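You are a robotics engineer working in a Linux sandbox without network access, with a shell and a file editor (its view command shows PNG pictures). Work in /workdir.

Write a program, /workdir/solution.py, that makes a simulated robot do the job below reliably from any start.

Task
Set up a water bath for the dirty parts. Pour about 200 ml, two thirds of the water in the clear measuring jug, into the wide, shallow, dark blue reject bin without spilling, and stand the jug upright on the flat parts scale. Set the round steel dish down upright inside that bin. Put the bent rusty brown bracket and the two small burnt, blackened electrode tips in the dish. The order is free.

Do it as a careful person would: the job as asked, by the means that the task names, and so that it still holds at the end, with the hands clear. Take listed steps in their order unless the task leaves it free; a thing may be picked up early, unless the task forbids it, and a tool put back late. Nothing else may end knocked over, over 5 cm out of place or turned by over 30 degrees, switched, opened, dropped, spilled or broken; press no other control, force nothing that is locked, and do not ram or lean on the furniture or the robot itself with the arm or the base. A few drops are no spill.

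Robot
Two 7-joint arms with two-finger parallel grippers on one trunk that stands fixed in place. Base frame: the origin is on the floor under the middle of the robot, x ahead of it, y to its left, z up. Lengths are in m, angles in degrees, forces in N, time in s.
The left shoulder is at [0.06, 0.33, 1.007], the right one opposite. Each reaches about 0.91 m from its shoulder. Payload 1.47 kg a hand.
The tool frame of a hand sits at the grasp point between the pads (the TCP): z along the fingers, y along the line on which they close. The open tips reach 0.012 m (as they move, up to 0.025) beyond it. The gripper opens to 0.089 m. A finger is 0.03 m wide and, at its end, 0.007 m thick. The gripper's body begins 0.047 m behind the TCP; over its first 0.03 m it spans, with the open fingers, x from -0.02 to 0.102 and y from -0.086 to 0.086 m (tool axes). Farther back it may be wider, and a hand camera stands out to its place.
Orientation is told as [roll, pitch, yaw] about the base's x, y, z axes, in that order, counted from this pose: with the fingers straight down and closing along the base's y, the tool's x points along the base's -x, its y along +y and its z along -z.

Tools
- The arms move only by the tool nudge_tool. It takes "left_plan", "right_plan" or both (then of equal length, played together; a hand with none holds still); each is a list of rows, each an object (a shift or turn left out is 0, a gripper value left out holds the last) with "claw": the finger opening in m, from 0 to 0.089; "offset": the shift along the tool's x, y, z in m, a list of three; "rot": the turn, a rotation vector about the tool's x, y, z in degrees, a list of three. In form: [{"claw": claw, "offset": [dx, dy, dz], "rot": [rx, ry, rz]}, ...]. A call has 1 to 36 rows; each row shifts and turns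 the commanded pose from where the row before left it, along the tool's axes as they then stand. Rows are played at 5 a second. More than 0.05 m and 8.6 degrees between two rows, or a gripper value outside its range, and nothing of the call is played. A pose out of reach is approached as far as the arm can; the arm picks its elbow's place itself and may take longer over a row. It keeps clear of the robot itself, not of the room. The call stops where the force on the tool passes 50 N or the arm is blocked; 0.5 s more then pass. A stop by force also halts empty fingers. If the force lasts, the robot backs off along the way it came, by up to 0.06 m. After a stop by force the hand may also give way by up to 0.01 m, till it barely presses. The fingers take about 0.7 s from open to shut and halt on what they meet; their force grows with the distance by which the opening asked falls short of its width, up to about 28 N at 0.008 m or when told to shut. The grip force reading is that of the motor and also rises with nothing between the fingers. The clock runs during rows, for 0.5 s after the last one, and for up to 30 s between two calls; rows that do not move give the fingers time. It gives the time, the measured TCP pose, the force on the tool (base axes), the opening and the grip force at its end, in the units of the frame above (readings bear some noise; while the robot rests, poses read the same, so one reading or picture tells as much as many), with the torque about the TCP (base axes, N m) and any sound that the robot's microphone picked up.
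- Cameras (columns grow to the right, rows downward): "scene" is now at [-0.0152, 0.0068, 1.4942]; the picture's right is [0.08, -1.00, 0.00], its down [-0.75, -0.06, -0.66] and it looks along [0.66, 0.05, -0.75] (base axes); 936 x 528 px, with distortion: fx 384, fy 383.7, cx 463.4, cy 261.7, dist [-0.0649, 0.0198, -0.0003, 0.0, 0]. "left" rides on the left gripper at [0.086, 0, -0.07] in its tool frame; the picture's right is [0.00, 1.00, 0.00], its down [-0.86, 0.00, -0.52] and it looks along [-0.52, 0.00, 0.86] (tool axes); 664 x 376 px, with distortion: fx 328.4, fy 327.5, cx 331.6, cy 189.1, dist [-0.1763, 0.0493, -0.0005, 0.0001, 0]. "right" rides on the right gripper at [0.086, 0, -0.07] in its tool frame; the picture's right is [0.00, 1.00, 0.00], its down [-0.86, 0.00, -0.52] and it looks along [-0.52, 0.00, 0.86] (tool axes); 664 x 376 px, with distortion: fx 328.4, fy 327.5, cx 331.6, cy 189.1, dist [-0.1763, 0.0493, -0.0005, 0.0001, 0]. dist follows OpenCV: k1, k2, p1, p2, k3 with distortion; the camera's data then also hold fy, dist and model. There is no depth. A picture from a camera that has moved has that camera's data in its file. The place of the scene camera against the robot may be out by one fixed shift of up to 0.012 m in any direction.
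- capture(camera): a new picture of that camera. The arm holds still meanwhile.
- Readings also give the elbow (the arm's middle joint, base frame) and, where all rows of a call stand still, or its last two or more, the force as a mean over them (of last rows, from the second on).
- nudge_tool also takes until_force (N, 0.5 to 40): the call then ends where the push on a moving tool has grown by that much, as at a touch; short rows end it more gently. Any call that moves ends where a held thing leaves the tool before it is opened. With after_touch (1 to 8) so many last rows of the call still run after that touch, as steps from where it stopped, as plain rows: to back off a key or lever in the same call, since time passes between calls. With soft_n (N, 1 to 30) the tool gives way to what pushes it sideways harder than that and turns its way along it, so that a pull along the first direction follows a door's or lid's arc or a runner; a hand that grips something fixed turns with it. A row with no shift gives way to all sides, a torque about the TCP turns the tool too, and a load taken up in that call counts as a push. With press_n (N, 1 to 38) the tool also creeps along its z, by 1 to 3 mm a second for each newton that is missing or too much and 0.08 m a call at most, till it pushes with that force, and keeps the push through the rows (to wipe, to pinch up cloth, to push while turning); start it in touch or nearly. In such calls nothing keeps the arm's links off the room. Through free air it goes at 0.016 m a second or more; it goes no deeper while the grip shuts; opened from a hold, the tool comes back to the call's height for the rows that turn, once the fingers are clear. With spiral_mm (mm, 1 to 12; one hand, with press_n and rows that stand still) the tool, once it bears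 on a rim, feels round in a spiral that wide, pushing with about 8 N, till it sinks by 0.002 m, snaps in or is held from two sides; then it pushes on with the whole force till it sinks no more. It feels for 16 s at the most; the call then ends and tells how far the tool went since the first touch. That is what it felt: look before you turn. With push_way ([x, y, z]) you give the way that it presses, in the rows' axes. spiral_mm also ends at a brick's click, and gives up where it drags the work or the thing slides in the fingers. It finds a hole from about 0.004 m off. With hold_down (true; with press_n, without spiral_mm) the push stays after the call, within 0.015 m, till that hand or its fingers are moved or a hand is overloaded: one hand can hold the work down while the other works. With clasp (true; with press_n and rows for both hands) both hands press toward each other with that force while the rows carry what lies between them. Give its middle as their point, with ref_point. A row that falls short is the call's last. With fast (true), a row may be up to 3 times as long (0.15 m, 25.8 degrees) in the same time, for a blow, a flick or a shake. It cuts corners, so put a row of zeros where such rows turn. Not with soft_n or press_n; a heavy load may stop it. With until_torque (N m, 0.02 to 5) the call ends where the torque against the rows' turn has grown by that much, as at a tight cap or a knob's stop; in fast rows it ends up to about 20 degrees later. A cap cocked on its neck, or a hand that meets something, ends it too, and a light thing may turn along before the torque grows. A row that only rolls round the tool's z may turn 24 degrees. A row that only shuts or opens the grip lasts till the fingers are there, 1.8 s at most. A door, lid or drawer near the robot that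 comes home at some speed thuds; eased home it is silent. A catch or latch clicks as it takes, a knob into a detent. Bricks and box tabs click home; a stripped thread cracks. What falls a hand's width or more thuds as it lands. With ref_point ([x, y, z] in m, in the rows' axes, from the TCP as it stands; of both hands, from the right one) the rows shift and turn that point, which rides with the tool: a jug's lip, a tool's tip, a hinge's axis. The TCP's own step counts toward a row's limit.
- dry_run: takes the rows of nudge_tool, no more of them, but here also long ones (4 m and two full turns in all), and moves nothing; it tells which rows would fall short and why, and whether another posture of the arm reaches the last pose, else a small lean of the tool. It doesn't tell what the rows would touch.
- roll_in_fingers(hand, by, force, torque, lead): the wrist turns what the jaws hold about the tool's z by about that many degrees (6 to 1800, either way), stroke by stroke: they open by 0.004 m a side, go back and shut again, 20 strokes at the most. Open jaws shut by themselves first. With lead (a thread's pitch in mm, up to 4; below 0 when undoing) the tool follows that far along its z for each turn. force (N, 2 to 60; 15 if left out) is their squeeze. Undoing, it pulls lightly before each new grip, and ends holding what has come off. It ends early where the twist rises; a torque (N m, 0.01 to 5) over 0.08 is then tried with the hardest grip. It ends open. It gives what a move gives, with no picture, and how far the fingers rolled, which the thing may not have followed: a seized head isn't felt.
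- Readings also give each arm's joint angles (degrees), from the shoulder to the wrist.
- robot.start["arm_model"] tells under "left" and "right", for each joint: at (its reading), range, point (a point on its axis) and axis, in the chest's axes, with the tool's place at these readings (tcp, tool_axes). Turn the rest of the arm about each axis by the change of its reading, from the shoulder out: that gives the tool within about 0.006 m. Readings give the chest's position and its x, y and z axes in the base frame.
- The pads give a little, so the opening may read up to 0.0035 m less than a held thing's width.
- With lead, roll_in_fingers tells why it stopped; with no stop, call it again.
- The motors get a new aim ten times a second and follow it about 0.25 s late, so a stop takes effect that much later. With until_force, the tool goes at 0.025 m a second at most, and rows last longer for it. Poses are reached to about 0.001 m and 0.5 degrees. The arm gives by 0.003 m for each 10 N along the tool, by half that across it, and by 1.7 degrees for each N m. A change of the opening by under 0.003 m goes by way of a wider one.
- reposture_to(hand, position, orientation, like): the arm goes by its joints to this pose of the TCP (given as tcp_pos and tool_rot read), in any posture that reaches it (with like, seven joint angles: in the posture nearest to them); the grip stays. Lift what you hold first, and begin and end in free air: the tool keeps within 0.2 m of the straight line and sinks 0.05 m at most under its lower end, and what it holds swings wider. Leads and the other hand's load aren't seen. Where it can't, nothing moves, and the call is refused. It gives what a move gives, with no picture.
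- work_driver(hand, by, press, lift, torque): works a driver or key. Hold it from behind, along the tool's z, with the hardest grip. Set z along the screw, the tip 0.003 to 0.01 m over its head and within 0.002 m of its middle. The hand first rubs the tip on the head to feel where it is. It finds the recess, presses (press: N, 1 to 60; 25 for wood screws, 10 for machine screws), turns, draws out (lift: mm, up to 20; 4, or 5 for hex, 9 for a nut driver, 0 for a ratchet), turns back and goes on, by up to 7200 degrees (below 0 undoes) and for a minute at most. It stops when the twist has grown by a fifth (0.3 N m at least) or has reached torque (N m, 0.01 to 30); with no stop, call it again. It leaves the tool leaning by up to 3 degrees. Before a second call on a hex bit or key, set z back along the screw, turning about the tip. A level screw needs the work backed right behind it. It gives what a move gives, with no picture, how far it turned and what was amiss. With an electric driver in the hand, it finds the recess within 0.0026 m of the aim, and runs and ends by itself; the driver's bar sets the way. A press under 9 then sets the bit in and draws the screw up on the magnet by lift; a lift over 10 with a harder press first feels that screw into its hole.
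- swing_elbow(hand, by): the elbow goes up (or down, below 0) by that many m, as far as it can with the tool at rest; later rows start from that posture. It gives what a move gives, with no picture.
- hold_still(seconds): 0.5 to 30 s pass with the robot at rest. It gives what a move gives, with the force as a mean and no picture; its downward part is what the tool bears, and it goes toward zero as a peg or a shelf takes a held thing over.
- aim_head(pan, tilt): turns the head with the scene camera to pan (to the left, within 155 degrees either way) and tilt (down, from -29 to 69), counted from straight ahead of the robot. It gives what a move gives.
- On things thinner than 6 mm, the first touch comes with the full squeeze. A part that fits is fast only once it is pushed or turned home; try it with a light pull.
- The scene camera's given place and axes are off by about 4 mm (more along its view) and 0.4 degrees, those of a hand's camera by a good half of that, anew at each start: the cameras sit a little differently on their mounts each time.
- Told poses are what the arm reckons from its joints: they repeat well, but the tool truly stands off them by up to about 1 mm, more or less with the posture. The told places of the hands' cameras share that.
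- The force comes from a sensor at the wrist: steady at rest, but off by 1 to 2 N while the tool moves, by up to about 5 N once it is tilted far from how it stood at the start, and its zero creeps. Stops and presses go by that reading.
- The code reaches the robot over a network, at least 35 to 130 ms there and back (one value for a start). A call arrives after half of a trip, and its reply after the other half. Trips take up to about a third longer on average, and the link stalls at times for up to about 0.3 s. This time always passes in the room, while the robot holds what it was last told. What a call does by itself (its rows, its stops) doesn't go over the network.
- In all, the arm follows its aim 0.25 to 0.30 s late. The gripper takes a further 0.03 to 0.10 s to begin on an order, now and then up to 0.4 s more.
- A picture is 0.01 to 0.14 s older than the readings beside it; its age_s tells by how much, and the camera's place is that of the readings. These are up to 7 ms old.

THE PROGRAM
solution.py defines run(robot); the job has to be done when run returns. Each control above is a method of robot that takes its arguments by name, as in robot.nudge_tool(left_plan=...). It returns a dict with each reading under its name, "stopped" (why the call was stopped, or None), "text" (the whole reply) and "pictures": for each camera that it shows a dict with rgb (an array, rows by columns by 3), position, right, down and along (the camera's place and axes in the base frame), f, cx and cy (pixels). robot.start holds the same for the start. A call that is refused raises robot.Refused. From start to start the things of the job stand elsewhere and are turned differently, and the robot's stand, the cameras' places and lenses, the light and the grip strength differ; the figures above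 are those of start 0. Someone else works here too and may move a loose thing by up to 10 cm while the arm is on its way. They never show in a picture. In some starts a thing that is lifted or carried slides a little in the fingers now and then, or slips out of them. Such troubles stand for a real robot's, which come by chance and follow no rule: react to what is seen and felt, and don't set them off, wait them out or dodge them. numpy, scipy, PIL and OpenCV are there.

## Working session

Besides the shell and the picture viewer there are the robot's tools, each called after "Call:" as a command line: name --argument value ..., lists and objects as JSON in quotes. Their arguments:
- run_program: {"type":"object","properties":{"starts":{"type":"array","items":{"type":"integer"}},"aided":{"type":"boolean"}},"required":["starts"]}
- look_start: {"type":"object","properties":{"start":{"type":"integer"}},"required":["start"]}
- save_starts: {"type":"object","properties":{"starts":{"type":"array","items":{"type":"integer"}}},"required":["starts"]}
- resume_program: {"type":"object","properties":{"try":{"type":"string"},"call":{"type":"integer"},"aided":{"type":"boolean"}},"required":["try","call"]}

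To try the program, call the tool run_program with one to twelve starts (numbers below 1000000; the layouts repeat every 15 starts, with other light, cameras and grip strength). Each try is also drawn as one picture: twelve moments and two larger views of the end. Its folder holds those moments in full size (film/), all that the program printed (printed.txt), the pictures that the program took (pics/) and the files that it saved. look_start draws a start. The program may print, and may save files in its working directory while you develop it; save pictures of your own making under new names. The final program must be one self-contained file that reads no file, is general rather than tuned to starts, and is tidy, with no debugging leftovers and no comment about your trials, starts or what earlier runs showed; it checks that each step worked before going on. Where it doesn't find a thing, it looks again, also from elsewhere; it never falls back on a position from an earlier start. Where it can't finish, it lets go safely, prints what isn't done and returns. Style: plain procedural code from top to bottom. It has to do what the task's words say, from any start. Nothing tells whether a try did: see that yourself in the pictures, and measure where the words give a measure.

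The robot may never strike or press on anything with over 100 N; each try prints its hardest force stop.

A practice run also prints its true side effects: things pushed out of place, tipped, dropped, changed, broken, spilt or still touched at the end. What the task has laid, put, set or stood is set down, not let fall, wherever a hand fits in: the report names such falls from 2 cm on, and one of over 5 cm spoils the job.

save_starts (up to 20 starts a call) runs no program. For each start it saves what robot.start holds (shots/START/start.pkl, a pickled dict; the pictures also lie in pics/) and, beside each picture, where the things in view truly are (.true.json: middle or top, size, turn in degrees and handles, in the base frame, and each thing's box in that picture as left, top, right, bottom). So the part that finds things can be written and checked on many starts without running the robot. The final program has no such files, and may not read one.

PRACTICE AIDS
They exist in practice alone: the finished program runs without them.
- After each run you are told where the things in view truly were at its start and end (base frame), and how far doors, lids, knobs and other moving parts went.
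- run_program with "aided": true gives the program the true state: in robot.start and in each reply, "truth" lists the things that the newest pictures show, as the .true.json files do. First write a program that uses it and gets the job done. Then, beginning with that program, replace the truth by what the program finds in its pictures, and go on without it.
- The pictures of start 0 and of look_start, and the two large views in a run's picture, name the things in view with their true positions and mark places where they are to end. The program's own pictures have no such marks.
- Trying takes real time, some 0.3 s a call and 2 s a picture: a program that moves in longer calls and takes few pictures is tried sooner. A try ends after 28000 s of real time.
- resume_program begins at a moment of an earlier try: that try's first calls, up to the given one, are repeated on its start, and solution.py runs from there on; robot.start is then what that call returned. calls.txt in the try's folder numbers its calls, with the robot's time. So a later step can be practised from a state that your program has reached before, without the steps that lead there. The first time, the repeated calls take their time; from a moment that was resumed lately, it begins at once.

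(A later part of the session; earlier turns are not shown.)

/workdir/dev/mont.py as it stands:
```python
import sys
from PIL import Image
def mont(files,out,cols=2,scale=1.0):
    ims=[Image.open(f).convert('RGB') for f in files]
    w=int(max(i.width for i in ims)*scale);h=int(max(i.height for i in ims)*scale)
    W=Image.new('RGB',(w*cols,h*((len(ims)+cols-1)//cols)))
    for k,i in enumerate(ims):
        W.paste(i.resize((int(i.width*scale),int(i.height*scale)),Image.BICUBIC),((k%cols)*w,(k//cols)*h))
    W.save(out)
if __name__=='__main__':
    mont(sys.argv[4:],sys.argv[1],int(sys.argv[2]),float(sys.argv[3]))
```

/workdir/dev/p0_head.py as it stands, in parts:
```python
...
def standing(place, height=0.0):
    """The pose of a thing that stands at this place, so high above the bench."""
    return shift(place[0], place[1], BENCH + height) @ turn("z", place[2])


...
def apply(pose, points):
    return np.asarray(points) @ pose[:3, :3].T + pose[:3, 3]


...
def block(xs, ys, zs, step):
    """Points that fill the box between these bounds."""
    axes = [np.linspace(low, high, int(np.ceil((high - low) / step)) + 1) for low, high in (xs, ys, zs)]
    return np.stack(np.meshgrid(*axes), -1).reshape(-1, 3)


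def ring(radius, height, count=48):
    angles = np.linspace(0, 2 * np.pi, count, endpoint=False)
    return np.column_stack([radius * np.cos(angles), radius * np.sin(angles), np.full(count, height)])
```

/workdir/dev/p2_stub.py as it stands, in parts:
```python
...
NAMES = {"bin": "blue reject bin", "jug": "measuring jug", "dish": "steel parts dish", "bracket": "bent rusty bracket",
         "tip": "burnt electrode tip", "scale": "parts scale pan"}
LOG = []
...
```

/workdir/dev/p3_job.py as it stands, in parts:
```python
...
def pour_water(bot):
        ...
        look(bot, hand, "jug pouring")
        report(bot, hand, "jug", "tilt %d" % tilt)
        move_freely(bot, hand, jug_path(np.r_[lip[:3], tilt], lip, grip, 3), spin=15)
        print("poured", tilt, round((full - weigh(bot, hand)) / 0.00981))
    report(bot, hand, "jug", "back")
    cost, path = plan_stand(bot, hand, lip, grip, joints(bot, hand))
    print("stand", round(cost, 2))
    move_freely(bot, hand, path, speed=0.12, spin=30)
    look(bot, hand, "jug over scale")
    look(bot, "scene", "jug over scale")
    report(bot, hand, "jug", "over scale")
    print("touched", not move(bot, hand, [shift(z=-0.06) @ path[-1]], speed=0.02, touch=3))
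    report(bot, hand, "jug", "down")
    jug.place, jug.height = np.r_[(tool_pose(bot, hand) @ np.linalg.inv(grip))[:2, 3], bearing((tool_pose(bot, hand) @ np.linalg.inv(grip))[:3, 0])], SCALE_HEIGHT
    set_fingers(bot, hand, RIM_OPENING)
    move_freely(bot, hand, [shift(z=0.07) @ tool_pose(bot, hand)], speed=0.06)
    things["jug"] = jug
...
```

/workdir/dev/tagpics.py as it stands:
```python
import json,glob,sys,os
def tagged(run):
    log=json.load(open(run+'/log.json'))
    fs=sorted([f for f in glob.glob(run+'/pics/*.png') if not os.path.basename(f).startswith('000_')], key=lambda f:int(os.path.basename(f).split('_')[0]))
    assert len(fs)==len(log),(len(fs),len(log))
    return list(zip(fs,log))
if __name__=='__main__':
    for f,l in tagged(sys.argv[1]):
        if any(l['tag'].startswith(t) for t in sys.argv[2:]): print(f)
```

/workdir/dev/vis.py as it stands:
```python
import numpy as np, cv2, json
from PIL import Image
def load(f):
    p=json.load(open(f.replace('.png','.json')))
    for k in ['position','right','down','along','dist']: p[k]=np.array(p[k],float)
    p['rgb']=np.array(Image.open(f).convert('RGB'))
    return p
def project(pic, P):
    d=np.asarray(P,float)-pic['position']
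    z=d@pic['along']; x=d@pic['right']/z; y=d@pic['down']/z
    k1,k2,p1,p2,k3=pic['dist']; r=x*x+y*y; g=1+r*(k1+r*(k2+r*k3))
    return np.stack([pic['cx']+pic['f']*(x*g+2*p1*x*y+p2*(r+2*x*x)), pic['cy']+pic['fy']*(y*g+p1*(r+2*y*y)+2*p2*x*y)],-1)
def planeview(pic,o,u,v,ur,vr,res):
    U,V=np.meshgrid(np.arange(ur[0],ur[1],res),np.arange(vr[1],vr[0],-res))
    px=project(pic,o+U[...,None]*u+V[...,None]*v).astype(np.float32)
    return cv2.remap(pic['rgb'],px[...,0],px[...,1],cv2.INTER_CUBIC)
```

View /workdir/m.png

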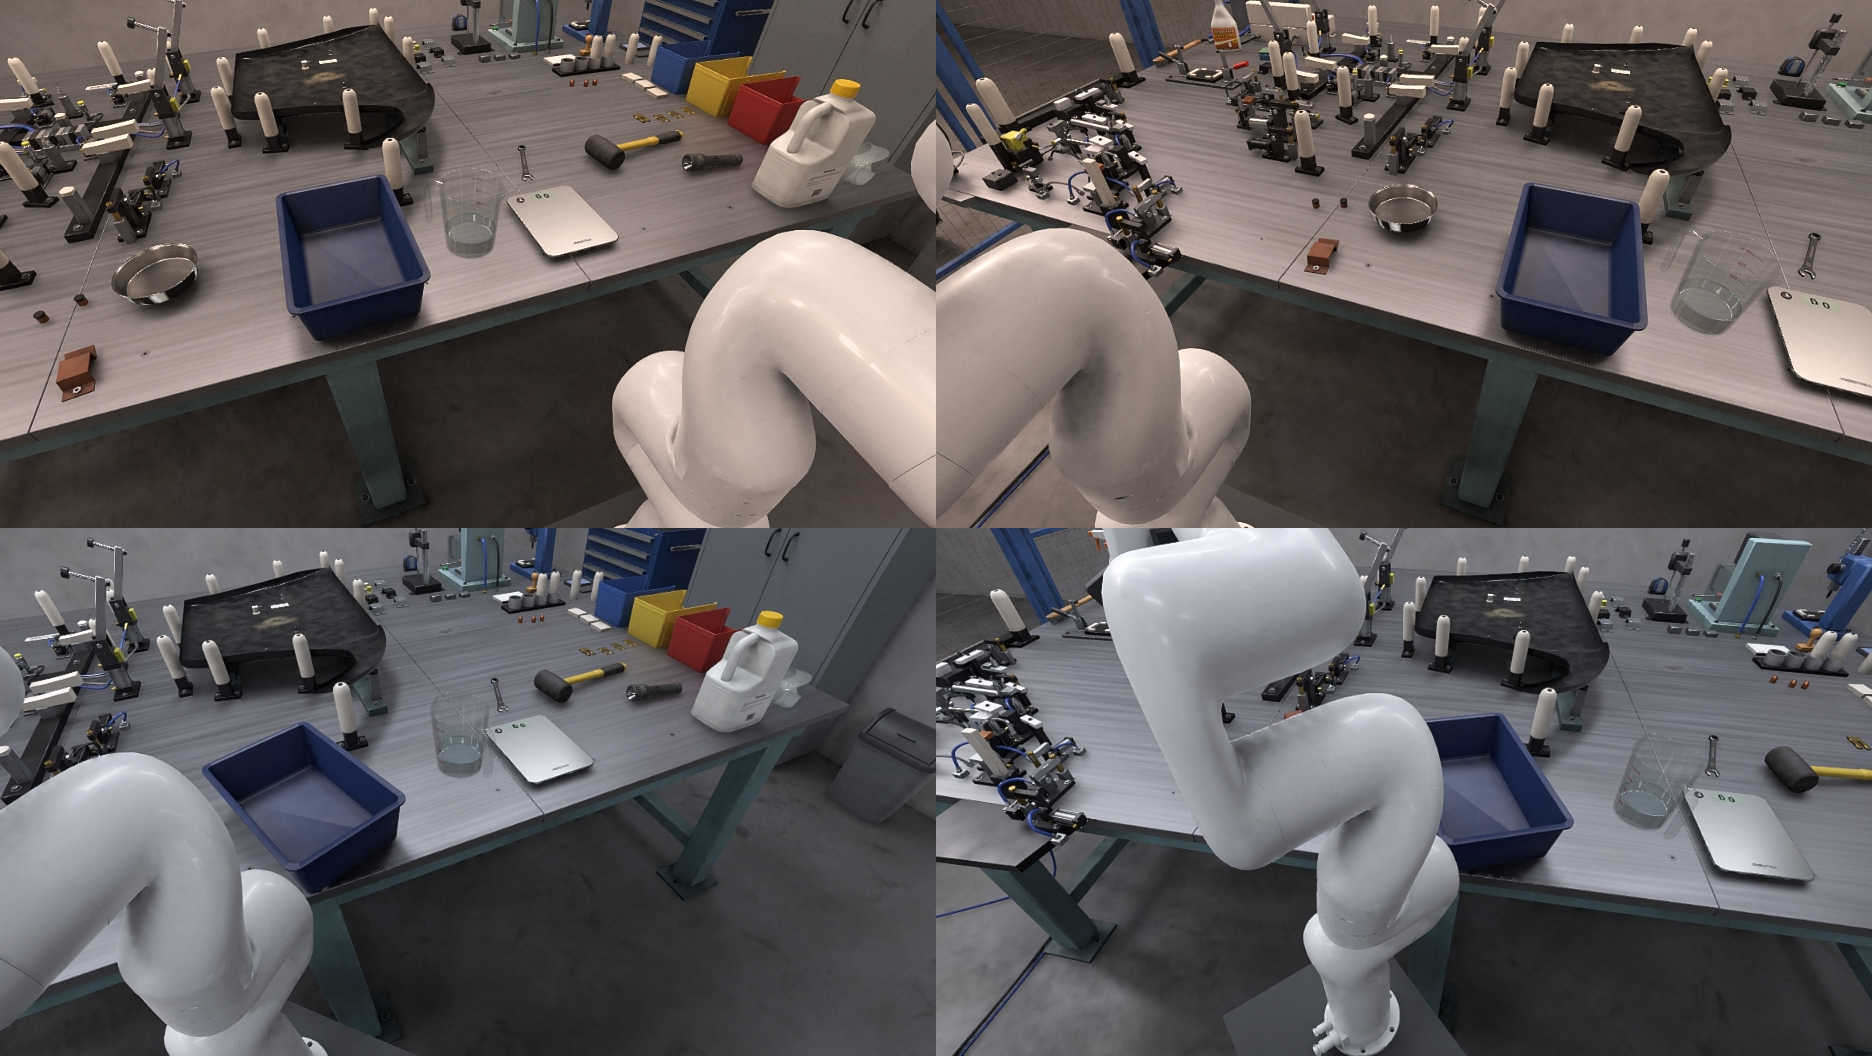

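```bash
cd /workdir; python3 dev/mont.py m.png 3 1.0 $(python3 dev/tagpics.py runs/010_start17 view "jug hover" "jug high" "jug ready" "jug over" | grep -v scene | head -12)
```

```text
(no output)
```

View /workdir/m.png

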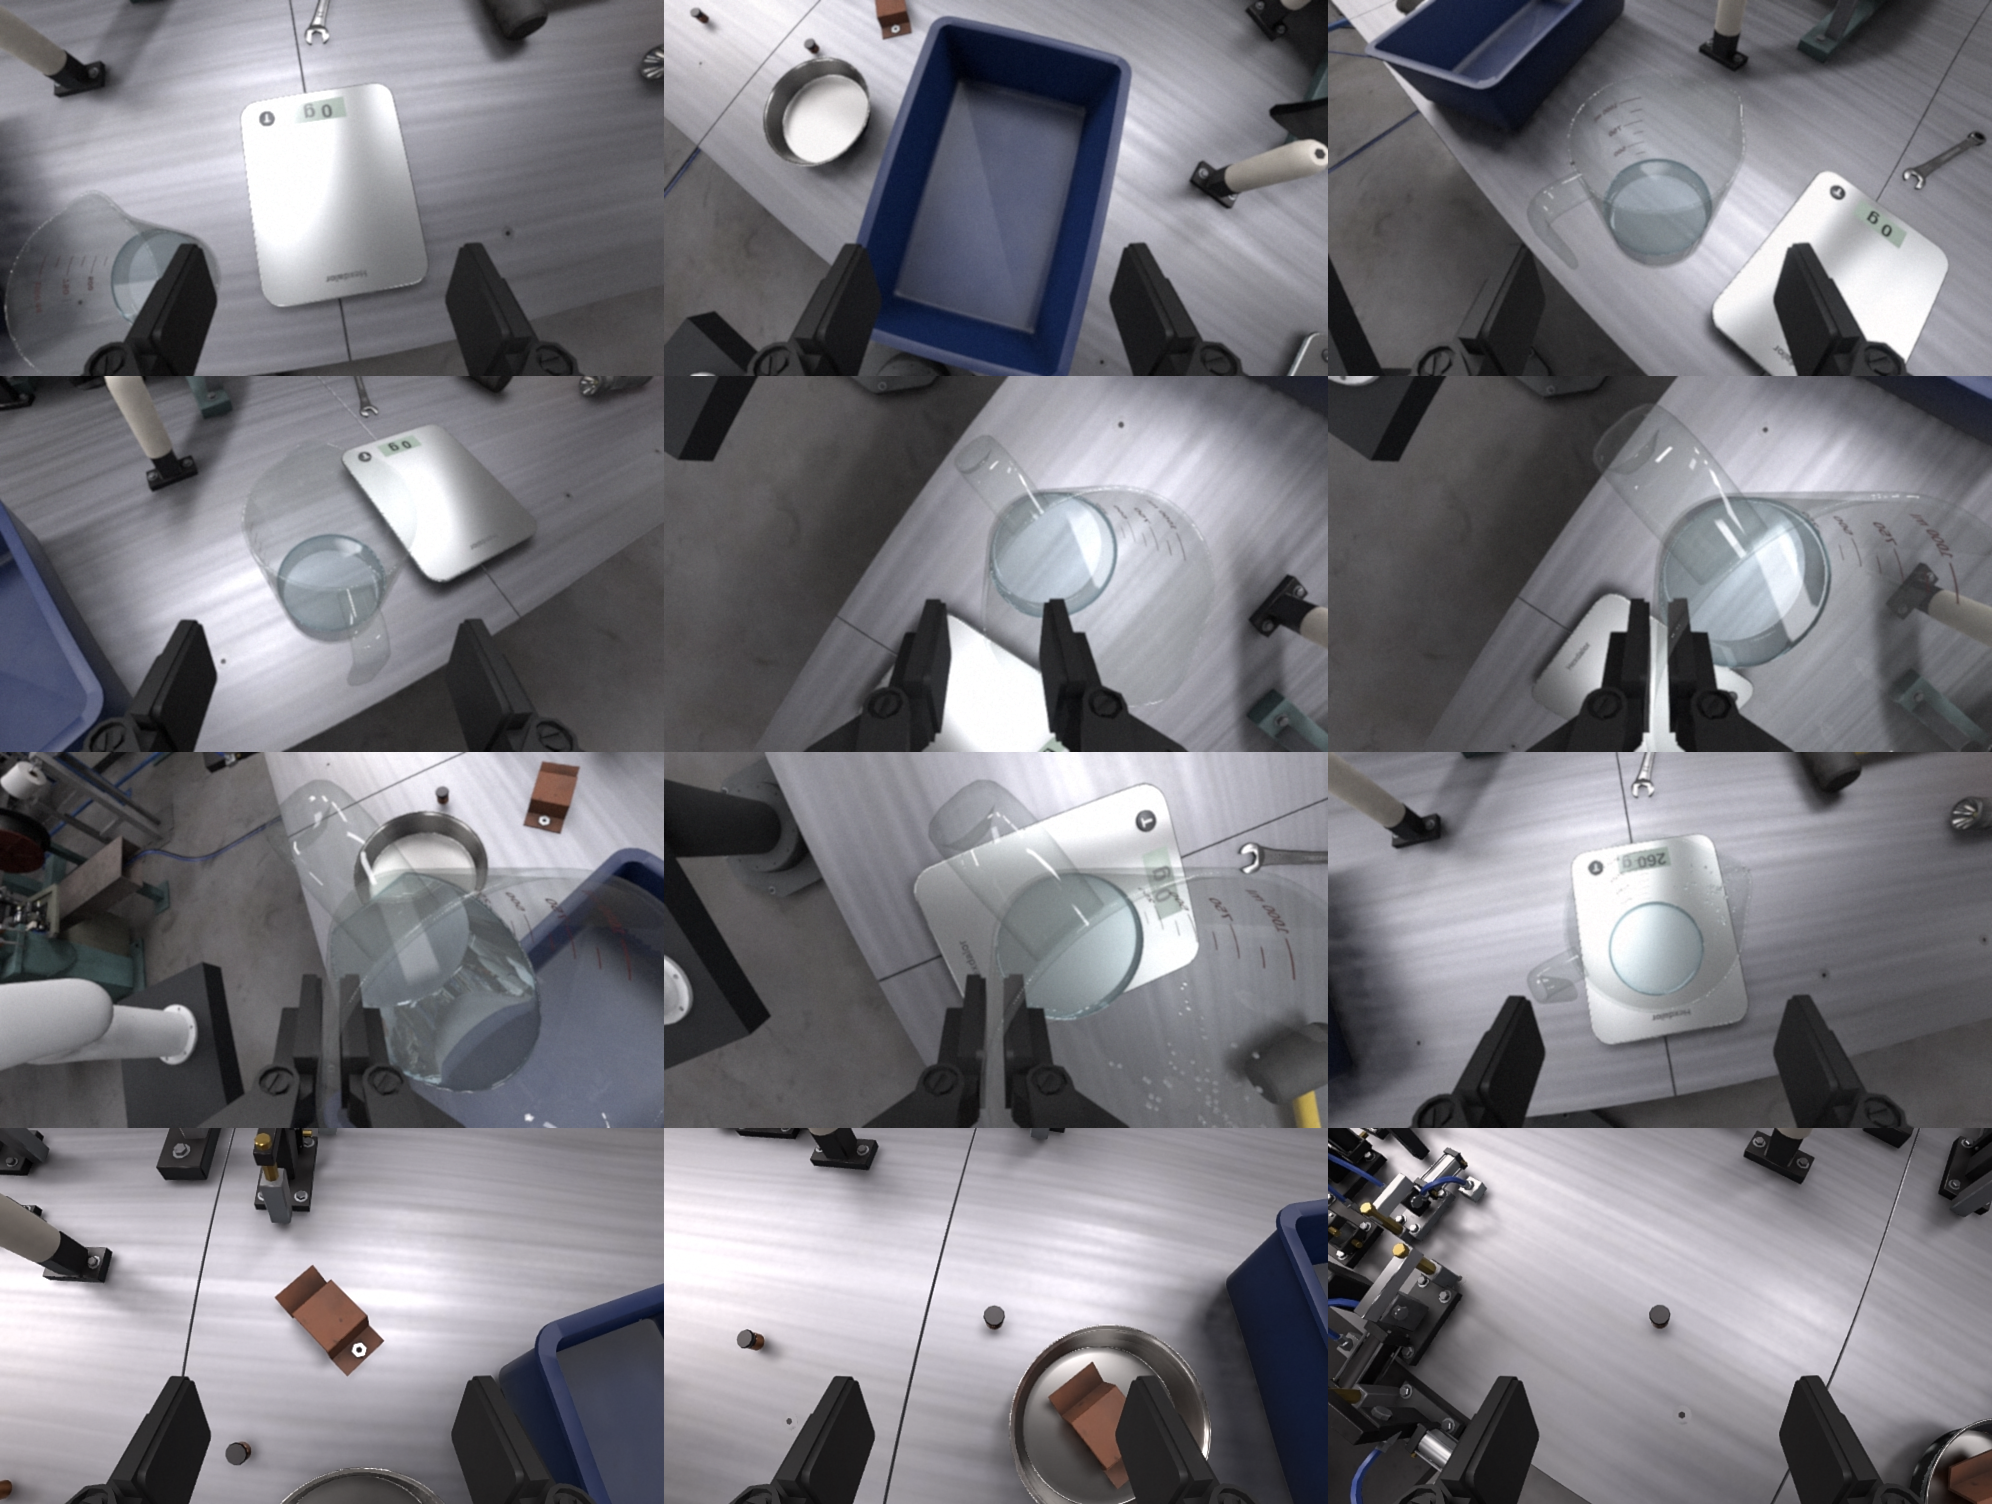

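```bash
cd /workdir; cat > dev/disp.py <<'EOF'
import sys,glob,json,numpy as np,cv2
sys.path.insert(0,'dev')
from vis import *; from tagpics import tagged
from PIL import Image
ims=[]
for run in sys.argv[1:]:
    T=tagged(run)
    k=max(i for i,(f,l) in enumerate(T) if l['tag']=='jug over scale')
    f,l=T[k+1]
    s=[t for t in l['truth'] if t['name']=='parts scale pan'][0]
    yaw=np.radians(s['yaw']-90); u=np.array([np.cos(yaw),np.sin(yaw),0]); v=np.array([-u[1],u[0],0])
    c=np.array(s.get('centre',s.get('top')),float); c[2]=0.918
    im=planeview(load(f),c,v,-u,(-0.09,0.09),(-0.135,0.1),0.0006).copy()
    cv2.putText(im,run[-8:],(3,14),0,0.5,(255,0,0),1)
    ims.append(im)
Image.fromarray(np.hstack(ims)).save('m.png')
EOF
python3 dev/disp.py runs/010_start*
```

```text
(no output)
```

View /workdir/m.png

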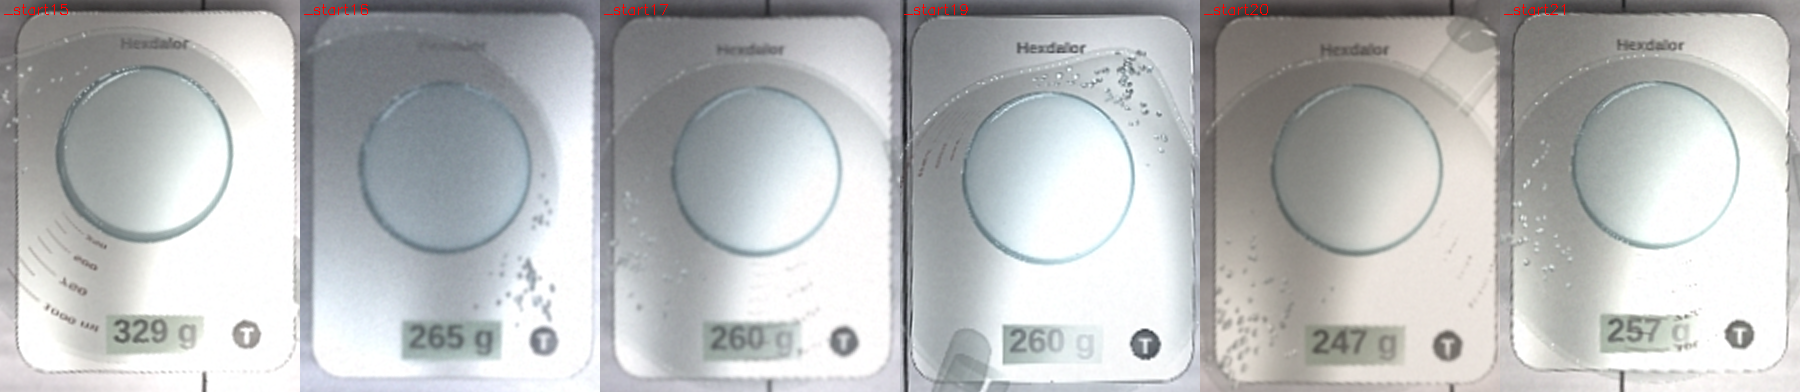

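```bash
cd /workdir; cat runs/010_start17/pics/$(ls runs/010_start17/pics | grep right.json | head -2 | tail -1); echo; python3 - <<'EOF'
import pickle,json
s=pickle.load(open('shots/0/start.pkl','rb'))
print(s.keys()); p=s['pictures']['scene']; print({k:(type(v).__name__, v if k!='rgb' else v.shape) for k,v in p.items()})
l=json.load(open('runs/010_start17/log.json'))
print(l[5]['now'])
for t in l[1]['truth']: print(t)
EOF
```

```text
{"position": [0.6033, -0.4216, 1.2459], "right": [-0.1633, -0.9865, -0.0019], "down": [-0.9721, 0.1613, -0.1708], "along": [0.1688, -0.026, -0.9853], "f": 328.4, "cx": 331.6, "cy": 189.1, "fy": 327.5, "dist": [-0.1763, 0.0493, -0.0005, 0.0001, 0], "model": "radial", "age_s": 0.095}
dict_keys(['stopped', 'text', 'clock', 'left_tcp_pos', 'left_tool_rot', 'left_ft_force', 'left_wrist_torque', 'left_finger_gap', 'left_grip_force', 'left_joint angles', 'left_elbow', 'right_tcp_pos', 'right_tool_rot', 'right_ft_force', 'right_wrist_torque', 'right_finger_gap', 'right_grip_force', 'right_joint angles', 'right_elbow', 'chest position', 'chest axes', 'head pan, tilt', 'pictures', 'arm_model'])
{'position': ('ndarray', array([-0.0152,  0.0068,  1.4942])), 'right': ('ndarray', array([ 0.0776, -0.997 ,  0.    ])), 'down': ('ndarray', array([-0.7472, -0.0581, -0.662 ])), 'along': ('ndarray', array([ 0.66  ,  0.0513, -0.7495])), 'f': ('float', 384.0), 'cx': ('float', 463.4), 'cy': ('float', 261.7), 'fy': ('float', 383.7), 'dist': ('ndarray', array([-0.0649,  0.0198, -0.0003,  0.    ,  0.    ])), 'model': ('str', 'radial'), 'age_s': ('float', 0.054), 'rgb': ('ndarray', (528, 936, 3))}
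{'clock': 28.3, 'left_tcp_pos': [0.0341, 0.629, 1.2996], 'left_tool_rot': [0.0, -0.2, -85.1], 'left_ft_force': [0.0, -0.3, -0.3], 'left_wrist_torque': [0.04, 0.02, 0.0], 'left_finger_gap': 0.0888, 'left_grip_force': 0.1, 'left_joint angles': [-90.6, -15.6, -2.9, 74.5, -0.9, 121.3, 1.0], 'left_elbow': [0.058, 0.3011, 1.3029], 'right_tcp_pos': [0.5086, -0.3337, 1.1031], 'right_tool_rot': [-0.2, 61.1, -136.6], 'right_ft_force': [-0.1, 0.1, 0.7], 'right_wrist_torque': [-0.06, 0.05, -0.04], 'right_finger_gap': 0.0888, 'right_grip_force': 0.2, 'right_joint angles': [-17.1, -26.6, -3.1, 139.1, 67.8, 56.3, -98.9], 'right_elbow': [-0.0222, -0.3081, 1.292], "right joints allow a turn about the tool's z of": [270.0, -80.0]}
{'name': 'measuring jug', 'centre': [0.58, -0.247, 0.972], 'size': [0.173, 0.12, 0.145], 'yaw': 168.0, 'tilt': 0, 'foot_top_z': [0.9, 1.045], 'handles': [[0.501, -0.23, 0.98]]}
{'name': 'blue reject bin', 'centre': [0.671, 0.101, 0.95], 'size': [0.21, 0.33, 0.1], 'yaw': 110.0, 'tilt': 0, 'foot_top_z': [0.9, 1.0]}
{'name': 'parts scale pan', 'top': [0.642, -0.43, 0.918], 'size': [0.146, 0.14], 'yaw': 90.0}
{'name': 'steel parts dish', 'centre': [0.63, 0.35, 0.921], 'size': [0.15, 0.146, 0.042], 'yaw': 90.0, 'tilt': 0, 'foot_top_z': [0.9, 0.942]}
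{'name': 'reject bin', 'top': [0.671, 0.101, 0.904], 'size': [0.178, 0.298], 'yaw': 110.0}
{'name': 'bent rusty bracket', 'centre': [0.817, 0.386, 0.911], 'size': [0.09, 0.044, 0.022], 'yaw': 47.0, 'tilt': 0, 'foot_top_z': [0.9, 0.922]}
{'name': 'burnt electrode tip', 'centre': [0.702, 0.45, 0.909], 'size': [0.018, 0.018, 0.018], 'yaw': 10.0, 'tilt': 0, 'foot_top_z': [0.9, 0.918]}
{'name': 'burnt electrode tip', 'centre': [0.641, 0.666, 0.909], 'size': [0.018, 0.018, 0.018], 'yaw': 142.0, 'tilt': 0, 'foot_top_z': [0.9, 0.918]}
```

```bash
cd /workdir; cat > dev/data.py <<'EOF'
import glob,json,os,sys,numpy as np
sys.path.insert(0,os.path.dirname(__file__))
from vis import load
from tagpics import tagged
NAMES = {"bin": "blue reject bin", "jug": "measuring jug", "dish": "steel parts dish", "bracket": "bent rusty bracket",
         "tip": "burnt electrode tip", "scale": "parts scale pan"}
def hd(a): return np.array([np.cos(np.radians(a)),np.sin(np.radians(a))])
def true_places(truth, kind):
    out = []
    for t in truth or []:
        if t["name"] == NAMES[kind]:
            c, yaw = np.array(t.get("centre", t.get("top")),float), t["yaw"]
            if kind == "jug": c[:2] -= 0.016 * hd(yaw)
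            if kind == "bin": yaw += 90
            if kind == "scale": yaw -= 90; c[:2] += 0.018 * hd(yaw)
            out.append((np.r_[c[:2], yaw], t.get("foot_top_z", [0.9])[0] - 0.9, t.get("tilt", 0)))
    return out
def runs(): return sorted(r for r in glob.glob('/workdir/runs/*') if os.path.exists(r+'/log.json') and int(os.path.basename(r)[:3])>=8)
EOF
cat > dev/e1.py <<'EOF'
import sys; sys.path.insert(0,'dev')
from data import *; import cv2
from PIL import Image
def prep(rgb):
    im=cv2.GaussianBlur(rgb.astype(np.float32),(0,0),0.8)
    flat=im[::4,::4].reshape(-1,3)
    grey=flat[(flat.max(1)<1.4*flat.min(1))&(flat.max(1)<245)]
    grey=grey[grey.sum(1)>np.percentile(grey.sum(1),40)]
    white=np.median(grey/grey.mean(1,keepdims=True),0)*np.median(grey)
    return im/white,white
out=[]
for run,idx in [('runs/010_start15',0),('runs/010_start16',1),('runs/010_start20',0)]:
    f,l=tagged(run)[idx]; im,w=prep(load(f)['rgb']); print(w)
    lg=np.log(im+0.1); ch=lg-lg.mean(2,keepdims=True)
    out.append(np.hstack([np.clip(im*170,0,255)[:400],np.clip(128+ch*1200,0,255)[:400]]))
Image.fromarray(np.vstack(out).astype(np.uint8)).save('m.png')
EOF
python3 dev/e1.py
```

```text
[135.39867 122.62835 116.87978]
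[111.13253 112.46858 118.23213]
[126.43503 129.01682 128.482  ]
```

View /workdir/m.png

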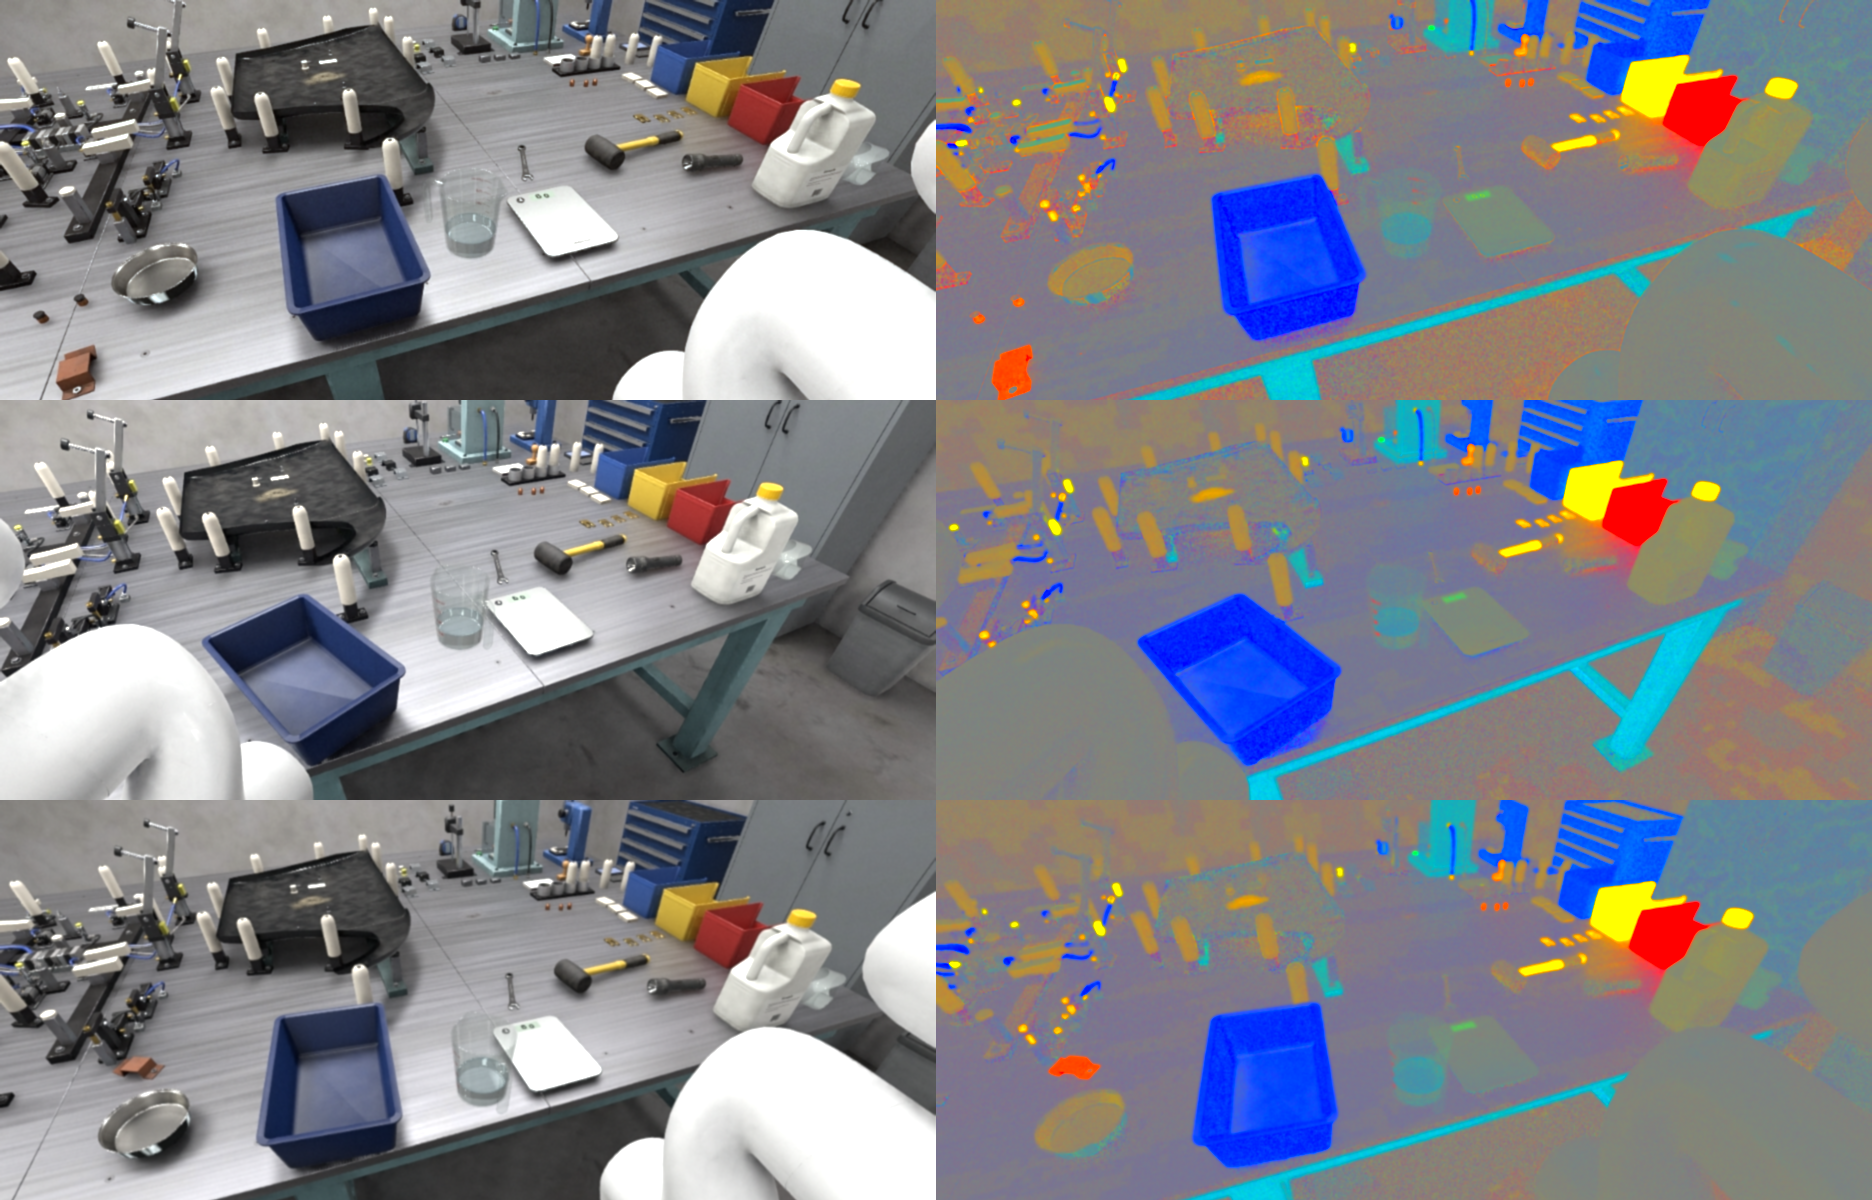

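```bash
cd /workdir; cat > dev/e2.py <<'EOF'
import sys; sys.path.insert(0,'dev')
from data import *; import cv2
from vis import project
from collections import defaultdict
np.set_printoptions(precision=3,suppress=True,linewidth=200)
def prep(rgb):
    im=cv2.GaussianBlur(rgb.astype(np.float32),(0,0),0.8)
    lg=np.log(im+8); ch=lg[...,[0,2]]-lg[...,[1]]; L=im.mean(2)
    c,l=ch[::4,::4].reshape(-1,2),L[::4,::4].ravel()
    ok=(np.abs(c).max(1)<0.3)&(l<235); ok&=l>np.percentile(l[ok],40)
    return ch,L,np.median(c[ok],0),np.median(l[ok])
for run in runs()[2:6]:
    d=defaultdict(list)
    for f,l in tagged(run):
        ch,L,w,lv=prep(load(f)['rgb']); d[l['camera']].append(np.r_[w,lv])
    for c,v in d.items():
        v=np.array(v); print(run[-8:],c,len(v),'median',np.median(v,0),'min',v.min(0),'max',v.max(0))
EOF
python3 dev/e2.py
```

```text
_start15 scene 7 median [  0.095  -0.048 124.241] min [  0.094  -0.052 119.47 ] max [  0.097  -0.043 135.906]
_start15 right 12 median [  0.028   0.004 132.29 ] min [ 0.022 -0.001 97.614] max [  0.032   0.012 159.255]
_start15 left 19 median [  0.029   0.012 137.379] min [ 0.019  0.007 82.187] max [  0.032   0.016 173.027]
_start16 scene 7 median [ -0.011   0.046 124.51 ] min [ -0.012   0.04  112.629] max [ -0.009   0.054 125.556]
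_start16 left 21 median [ -0.014   0.071 148.314] min [-0.027  0.046 93.492] max [ -0.009   0.076 188.953]
_start17 scene 7 median [  0.014   0.022 115.207] min [  0.014   0.02  106.66 ] max [  0.018   0.024 129.819]
_start17 right 12 median [  0.004   0.046 140.016] min [ -0.004   0.028 115.81 ] max [  0.007   0.051 157.826]
_start17 left 21 median [  0.023   0.043 164.825] min [ 0.008  0.036 97.39 ] max [  0.026   0.049 189.391]
_start19 scene 7 median [ -0.014   0.028 122.179] min [ -0.015   0.026 117.047] max [ -0.011   0.029 125.312]
_start19 right 12 median [ -0.01    0.047 155.936] min [ -0.012   0.027 112.953] max [ -0.004   0.05  167.511]
_start19 left 21 median [  0.035   0.018 118.455] min [ 0.021 -0.017 75.005] max [  0.048   0.027 155.748]
```

```bash
cd /workdir; cat > dev/e3.py <<'EOF'
import sys; sys.path.insert(0,'dev')
from data import *; import cv2
from vis import project
from collections import defaultdict
exec(open('dev/p0_head.py').read())
np.set_printoptions(precision=2,suppress=True,linewidth=200)
def prep(rgb):
    im=cv2.GaussianBlur(rgb.astype(np.float32),(0,0),0.8)
    lg=np.log(im+8); ch=lg[...,[0,2]]-lg[...,[1]]; L=im.mean(2)
    c,l=ch[::4,::4].reshape(-1,2),L[::4,::4].ravel()
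    ok=(np.abs(c).max(1)<0.3)&(l<235); ok&=l>np.percentile(l[ok],40)
    return ch,L,np.median(c[ok],0),np.median(l[ok])
R={('bin','rim'):np.array([(x*0.16,y*0.1,0.1) for x in(-.8,0,.8) for y in (-1,1)]),
   ('bin','floor'):block((-.08,.08),(-.04,.04),(0,0),0.04),
   ('jug','water'):ring(0.03,0.03,12),('jug','upper'):ring(0.02,0.14,12),('jug','around'):ring(0.12,0,12),
   ('scale','lcd'):block((0.083,0.091),(-0.022,0.022),(0.018,0.018),0.006),('scale','pan'):ring(0.05,0.018,12),
   ('dish','floor'):ring(0.02,0.01,12),('dish','wall'):ring(0.069,0.03,24),
   ('bracket','hat'):block((-.012,.012),(-.012,.012),(.022,.022),.008),
   ('tip','cap'):ring(0.003,0.018,6),('tip','band'):None,('tip','around'):ring(0.03,0,12)}
S=defaultdict(list)
for run in runs():
    W=defaultdict(list)
    for f,l in tagged(run):
        p=load(f); ch,L,w,lv=prep(p['rgb']); W[l['camera']].append(w); w=np.median(W[l['camera']],0)
        if l['tag'] not in('survey','view'): continue
        M=np.dstack([ch-w,L/lv]).astype(np.float32)
        for (k,n),pts in R.items():
            for pl,h,t in true_places(l['truth'],k):
                if h>0.003 or t>5: continue
                if pts is None:
                    d=p['position'][:2]-pl[:2]; d/=np.linalg.norm(d); P=np.array([[*(pl[:2]+0.009*d),0.904]])
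                else: P=apply(standing(pl),pts)
                if np.hypot(*P.mean(0)[:2])>1.3: continue
                u=project(p,P); 
                if u.min()<5 or u[:,0].max()>M.shape[1]-5 or u[:,1].max()>(M.shape[0]-5 if l['camera']=='scene' else 235): continue
                S[k,n,l['camera']=='scene'].append(np.median(M[u[:,1].round().astype(int),u[:,0].round().astype(int)],0))
for k in sorted(S):
    v=np.array(S[k]); print(k,len(v),'a',np.percentile(v[:,0],[3,15,50,85,97]),'b',np.percentile(v[:,1],[3,15,50,85,97]),'L',np.percentile(v[:,2],[3,15,50,85,97]))
EOF
python3 dev/e3.py
```

```text
('bin', 'floor', False) 8 a [-0.19 -0.17 -0.09 -0.05 -0.05] b [0.17 0.19 0.28 0.4  0.4 ] L [0.14 0.14 0.38 0.64 0.66]
('bin', 'floor', True) 20 a [-0.16 -0.13 -0.07 -0.06 -0.05] b [0.19 0.2  0.22 0.36 0.41] L [0.48 0.6  0.68 0.79 0.81]
('bin', 'rim', True) 18 a [-0.25 -0.22 -0.14 -0.06 -0.05] b [0.18 0.19 0.35 0.47 0.5 ] L [0.38 0.42 0.54 0.77 0.83]
('bracket', 'hat', False) 12 a [0.34 0.34 0.34 0.34 0.35] b [-0.22 -0.22 -0.21 -0.21 -0.2 ] L [0.49 0.51 0.57 0.71 0.79]
('bracket', 'hat', True) 22 a [0.04 0.3  0.32 0.34 0.35] b [-0.2  -0.2  -0.18 -0.16 -0.01] L [0.82 0.83 0.89 0.93 1.11]
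('dish', 'floor', False) 16 a [-0.11 -0.03  0.01  0.33  0.35] b [-0.22 -0.2  -0.04 -0.02  0.22] L [0.33 0.5  0.92 1.56 1.61]
('dish', 'floor', True) 23 a [-0.    0.01  0.01  0.02  0.02] b [-0.04 -0.04 -0.03 -0.02 -0.  ] L [0.69 0.86 0.92 1.03 1.14]
('dish', 'wall', False) 5 a [0.02 0.02 0.02 0.03 0.03] b [-0.06 -0.06 -0.05 -0.05 -0.04] L [0.47 0.47 0.5  0.6  0.66]
('dish', 'wall', True) 23 a [-0.    0.01  0.01  0.02  0.02] b [-0.05 -0.04 -0.02 -0.02 -0.  ] L [0.63 0.65 0.71 0.84 1.2 ]
('jug', 'around', False) 1 a [-0. -0. -0. -0. -0.] b [0. 0. 0. 0. 0.] L [0.82 0.82 0.82 0.82 0.82]
('jug', 'around', True) 17 a [-0.02 -0.01 -0.01 -0.   -0.  ] b [0.01 0.01 0.02 0.02 0.02] L [1.09 1.11 1.19 1.32 1.37]
('jug', 'upper', False) 17 a [-0.02 -0.02 -0.02 -0.01 -0.01] b [-0.03 -0.01 -0.    0.    0.01] L [0.71 0.86 1.13 1.21 1.33]
('jug', 'upper', True) 17 a [-0.02 -0.02 -0.02 -0.02 -0.01] b [-0.01  0.    0.01  0.02  0.02] L [0.92 0.94 1.02 1.07 1.13]
('jug', 'water', False) 1 a [-0.06 -0.06 -0.06 -0.06 -0.06] b [0. 0. 0. 0. 0.] L [0.69 0.69 0.69 0.69 0.69]
('jug', 'water', True) 18 a [-0.07 -0.07 -0.07 -0.07 -0.05] b [-0.    0.01  0.01  0.02  0.02] L [0.91 0.95 1.03 1.31 1.47]
('scale', 'lcd', False) 31 a [-0.09 -0.08 -0.07 -0.05 -0.04] b [-0.11 -0.1  -0.07 -0.06 -0.05] L [0.81 0.95 1.14 1.25 1.37]
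('scale', 'lcd', True) 17 a [-0.09 -0.08 -0.06 -0.04 -0.02] b [-0.08 -0.08 -0.06 -0.03 -0.02] L [1.16 1.2  1.25 1.4  1.45]
('scale', 'pan', False) 18 a [-0.06 -0.04 -0.02 -0.    0.  ] b [-0.04 -0.04 -0.03 -0.01 -0.01] L [0.65 0.69 1.17 1.63 1.73]
('scale', 'pan', True) 15 a [-0.02 -0.02 -0.01 -0.01 -0.01] b [-0.02 -0.01 -0.01 -0.01 -0.  ] L [1.38 1.39 1.54 1.71 1.78]
('tip', 'around', False) 25 a [-0.01 -0.    0.    0.01  0.01] b [-0.02 -0.02 -0.    0.    0.01] L [0.83 1.01 1.11 1.32 1.55]
('tip', 'around', True) 35 a [-0.   -0.    0.    0.01  0.01] b [-0.    0.01  0.01  0.02  0.02] L [0.69 0.93 1.22 1.39 1.47]
('tip', 'band', False) 31 a [0.   0.02 0.09 0.27 0.33] b [-0.29 -0.16 -0.05 -0.01  0.01] L [0.24 0.28 0.38 0.6  0.93]
('tip', 'band', True) 37 a [-0.    0.    0.02  0.27  0.34] b [-0.25 -0.18  0.    0.02  0.03] L [0.31 0.39 0.91 1.33 1.46]
('tip', 'cap', False) 30 a [0.01 0.02 0.02 0.03 0.05] b [-0.05 -0.03 -0.02 -0.01 -0.01] L [0.31 0.4  0.53 0.87 1.39]
('tip', 'cap', True) 36 a [-0.    0.    0.01  0.05  0.1 ] b [-0.04 -0.01  0.01  0.02  0.03] L [0.3  0.42 0.87 1.34 1.51]
```

```bash
cd /workdir; cat > dev/crops.py <<'EOF'
import sys; sys.path.insert(0,'dev')
from data import *; import cv2
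from vis import project
from PIL import Image
kind,half,z,size,cols=sys.argv[1],float(sys.argv[2]),float(sys.argv[3]),int(sys.argv[4]),int(sys.argv[5]); tags=sys.argv[6:]
ims=[]
for run in runs():
    for f,l in tagged(run):
        if l['tag'] not in tags: continue
        p=None
        for pl,h,t in true_places(l['truth'],kind):
            p=p or load(f)
            P=np.r_[pl[:2],0.9+h+z]; u=project(p,P); d=(P-p['position'])@p['along']
            H,W=p['rgb'].shape[:2]
            if d<0.05 or not(20<u[0]<W-20 and 20<u[1]<H-(20 if l['camera']=='scene' else 100)): continue
            r=half*p['f']/d; s=size/(2*r)
            im=cv2.warpAffine(p['rgb'],np.array([[s,0,size/2-s*u[0]],[0,s,size/2-s*u[1]]]),(size,size),flags=cv2.INTER_CUBIC)
            ims.append(im)
ims=ims[:: max(1,len(ims)//(cols*int(1000/size))+ (len(ims)>cols*int(1000/size)))]
while len(ims)%cols: ims.append(ims[0]*0)
Image.fromarray(np.vstack([np.hstack(ims[i:i+cols]) for i in range(0,len(ims),cols)])).save('m.png')
print(len(ims))
EOF
python3 dev/crops.py tip 0.03 0.009 90 20 survey view "part hover"
```

```text
120
```

View /workdir/m.png

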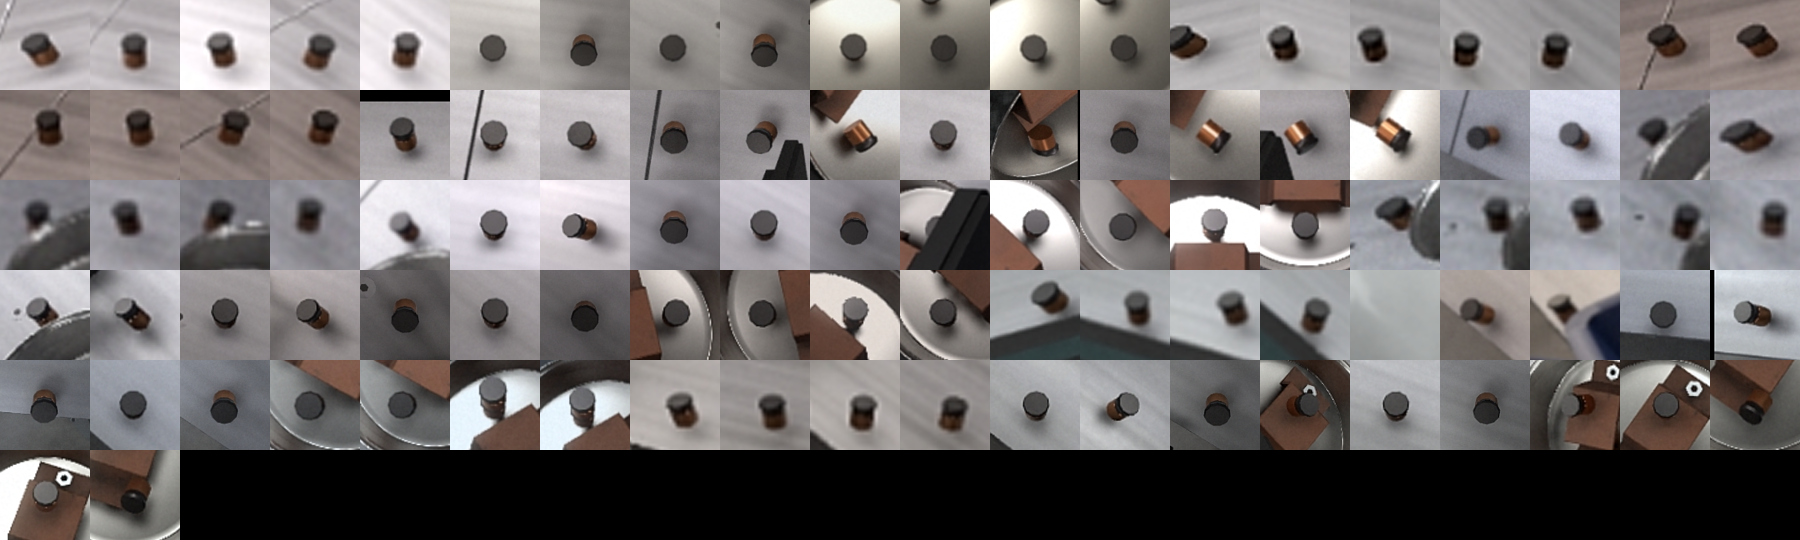

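```bash
cd /workdir; cat > dev/e4.py <<'EOF'
import sys; sys.path.insert(0,'dev')
from data import *; import cv2
from vis import project
from PIL import Image
exec(open('dev/p0_head.py').read())
ims=[]
for run in runs()[2:8:1]:
    T=tagged(run); k=[i for i,(f,l) in enumerate(T) if l['tag']=='jug hover'][0]
    row=[]
    for f,l in T[k-2:k]:
        p=load(f); pl=true_places(l['truth'],'jug')[0][0]
        im=cv2.GaussianBlur(p['rgb'].astype(np.float32),(0,0),0.8); lg=np.log(im+8)
        L=lg.mean(2); hp=L-cv2.GaussianBlur(L,(0,0),12)
        a=cv2.GaussianBlur(lg[...,0]-lg[...,1],(0,0),1); a-=np.median(a)
        A=np.dstack([np.clip(128+hp*700,0,255)]*3).astype(np.uint8).copy(); B=np.dstack([np.clip(128+a*2200,0,255)]*3).astype(np.uint8).copy()
        for y in(-0.011,0.011):
            P=apply(standing(pl),[(0.06,y,0.128),(0.09,y,0.128),(0.096,y,0.118),(0.096,y,0.03)])
            for u in project(p,P): cv2.circle(A,tuple(int(round(x)) for x in u),1,(255,0,0),-1)
        for u in project(p,apply(standing(pl),np.vstack([ring(0.06,0.145,12),ring(0.051,0.04,12),[(-0.07,0,0.145)]]))): cv2.circle(A,tuple(int(round(x)) for x in u),1,(255,0,0),-1)
        row+=[A[20:330,170:500],B[20:330,170:500]]
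    ims.append(np.hstack(row))
Image.fromarray(np.vstack(ims[:4])).save('m.png')
EOF
python3 dev/e4.py
```

```text
(no output)
```

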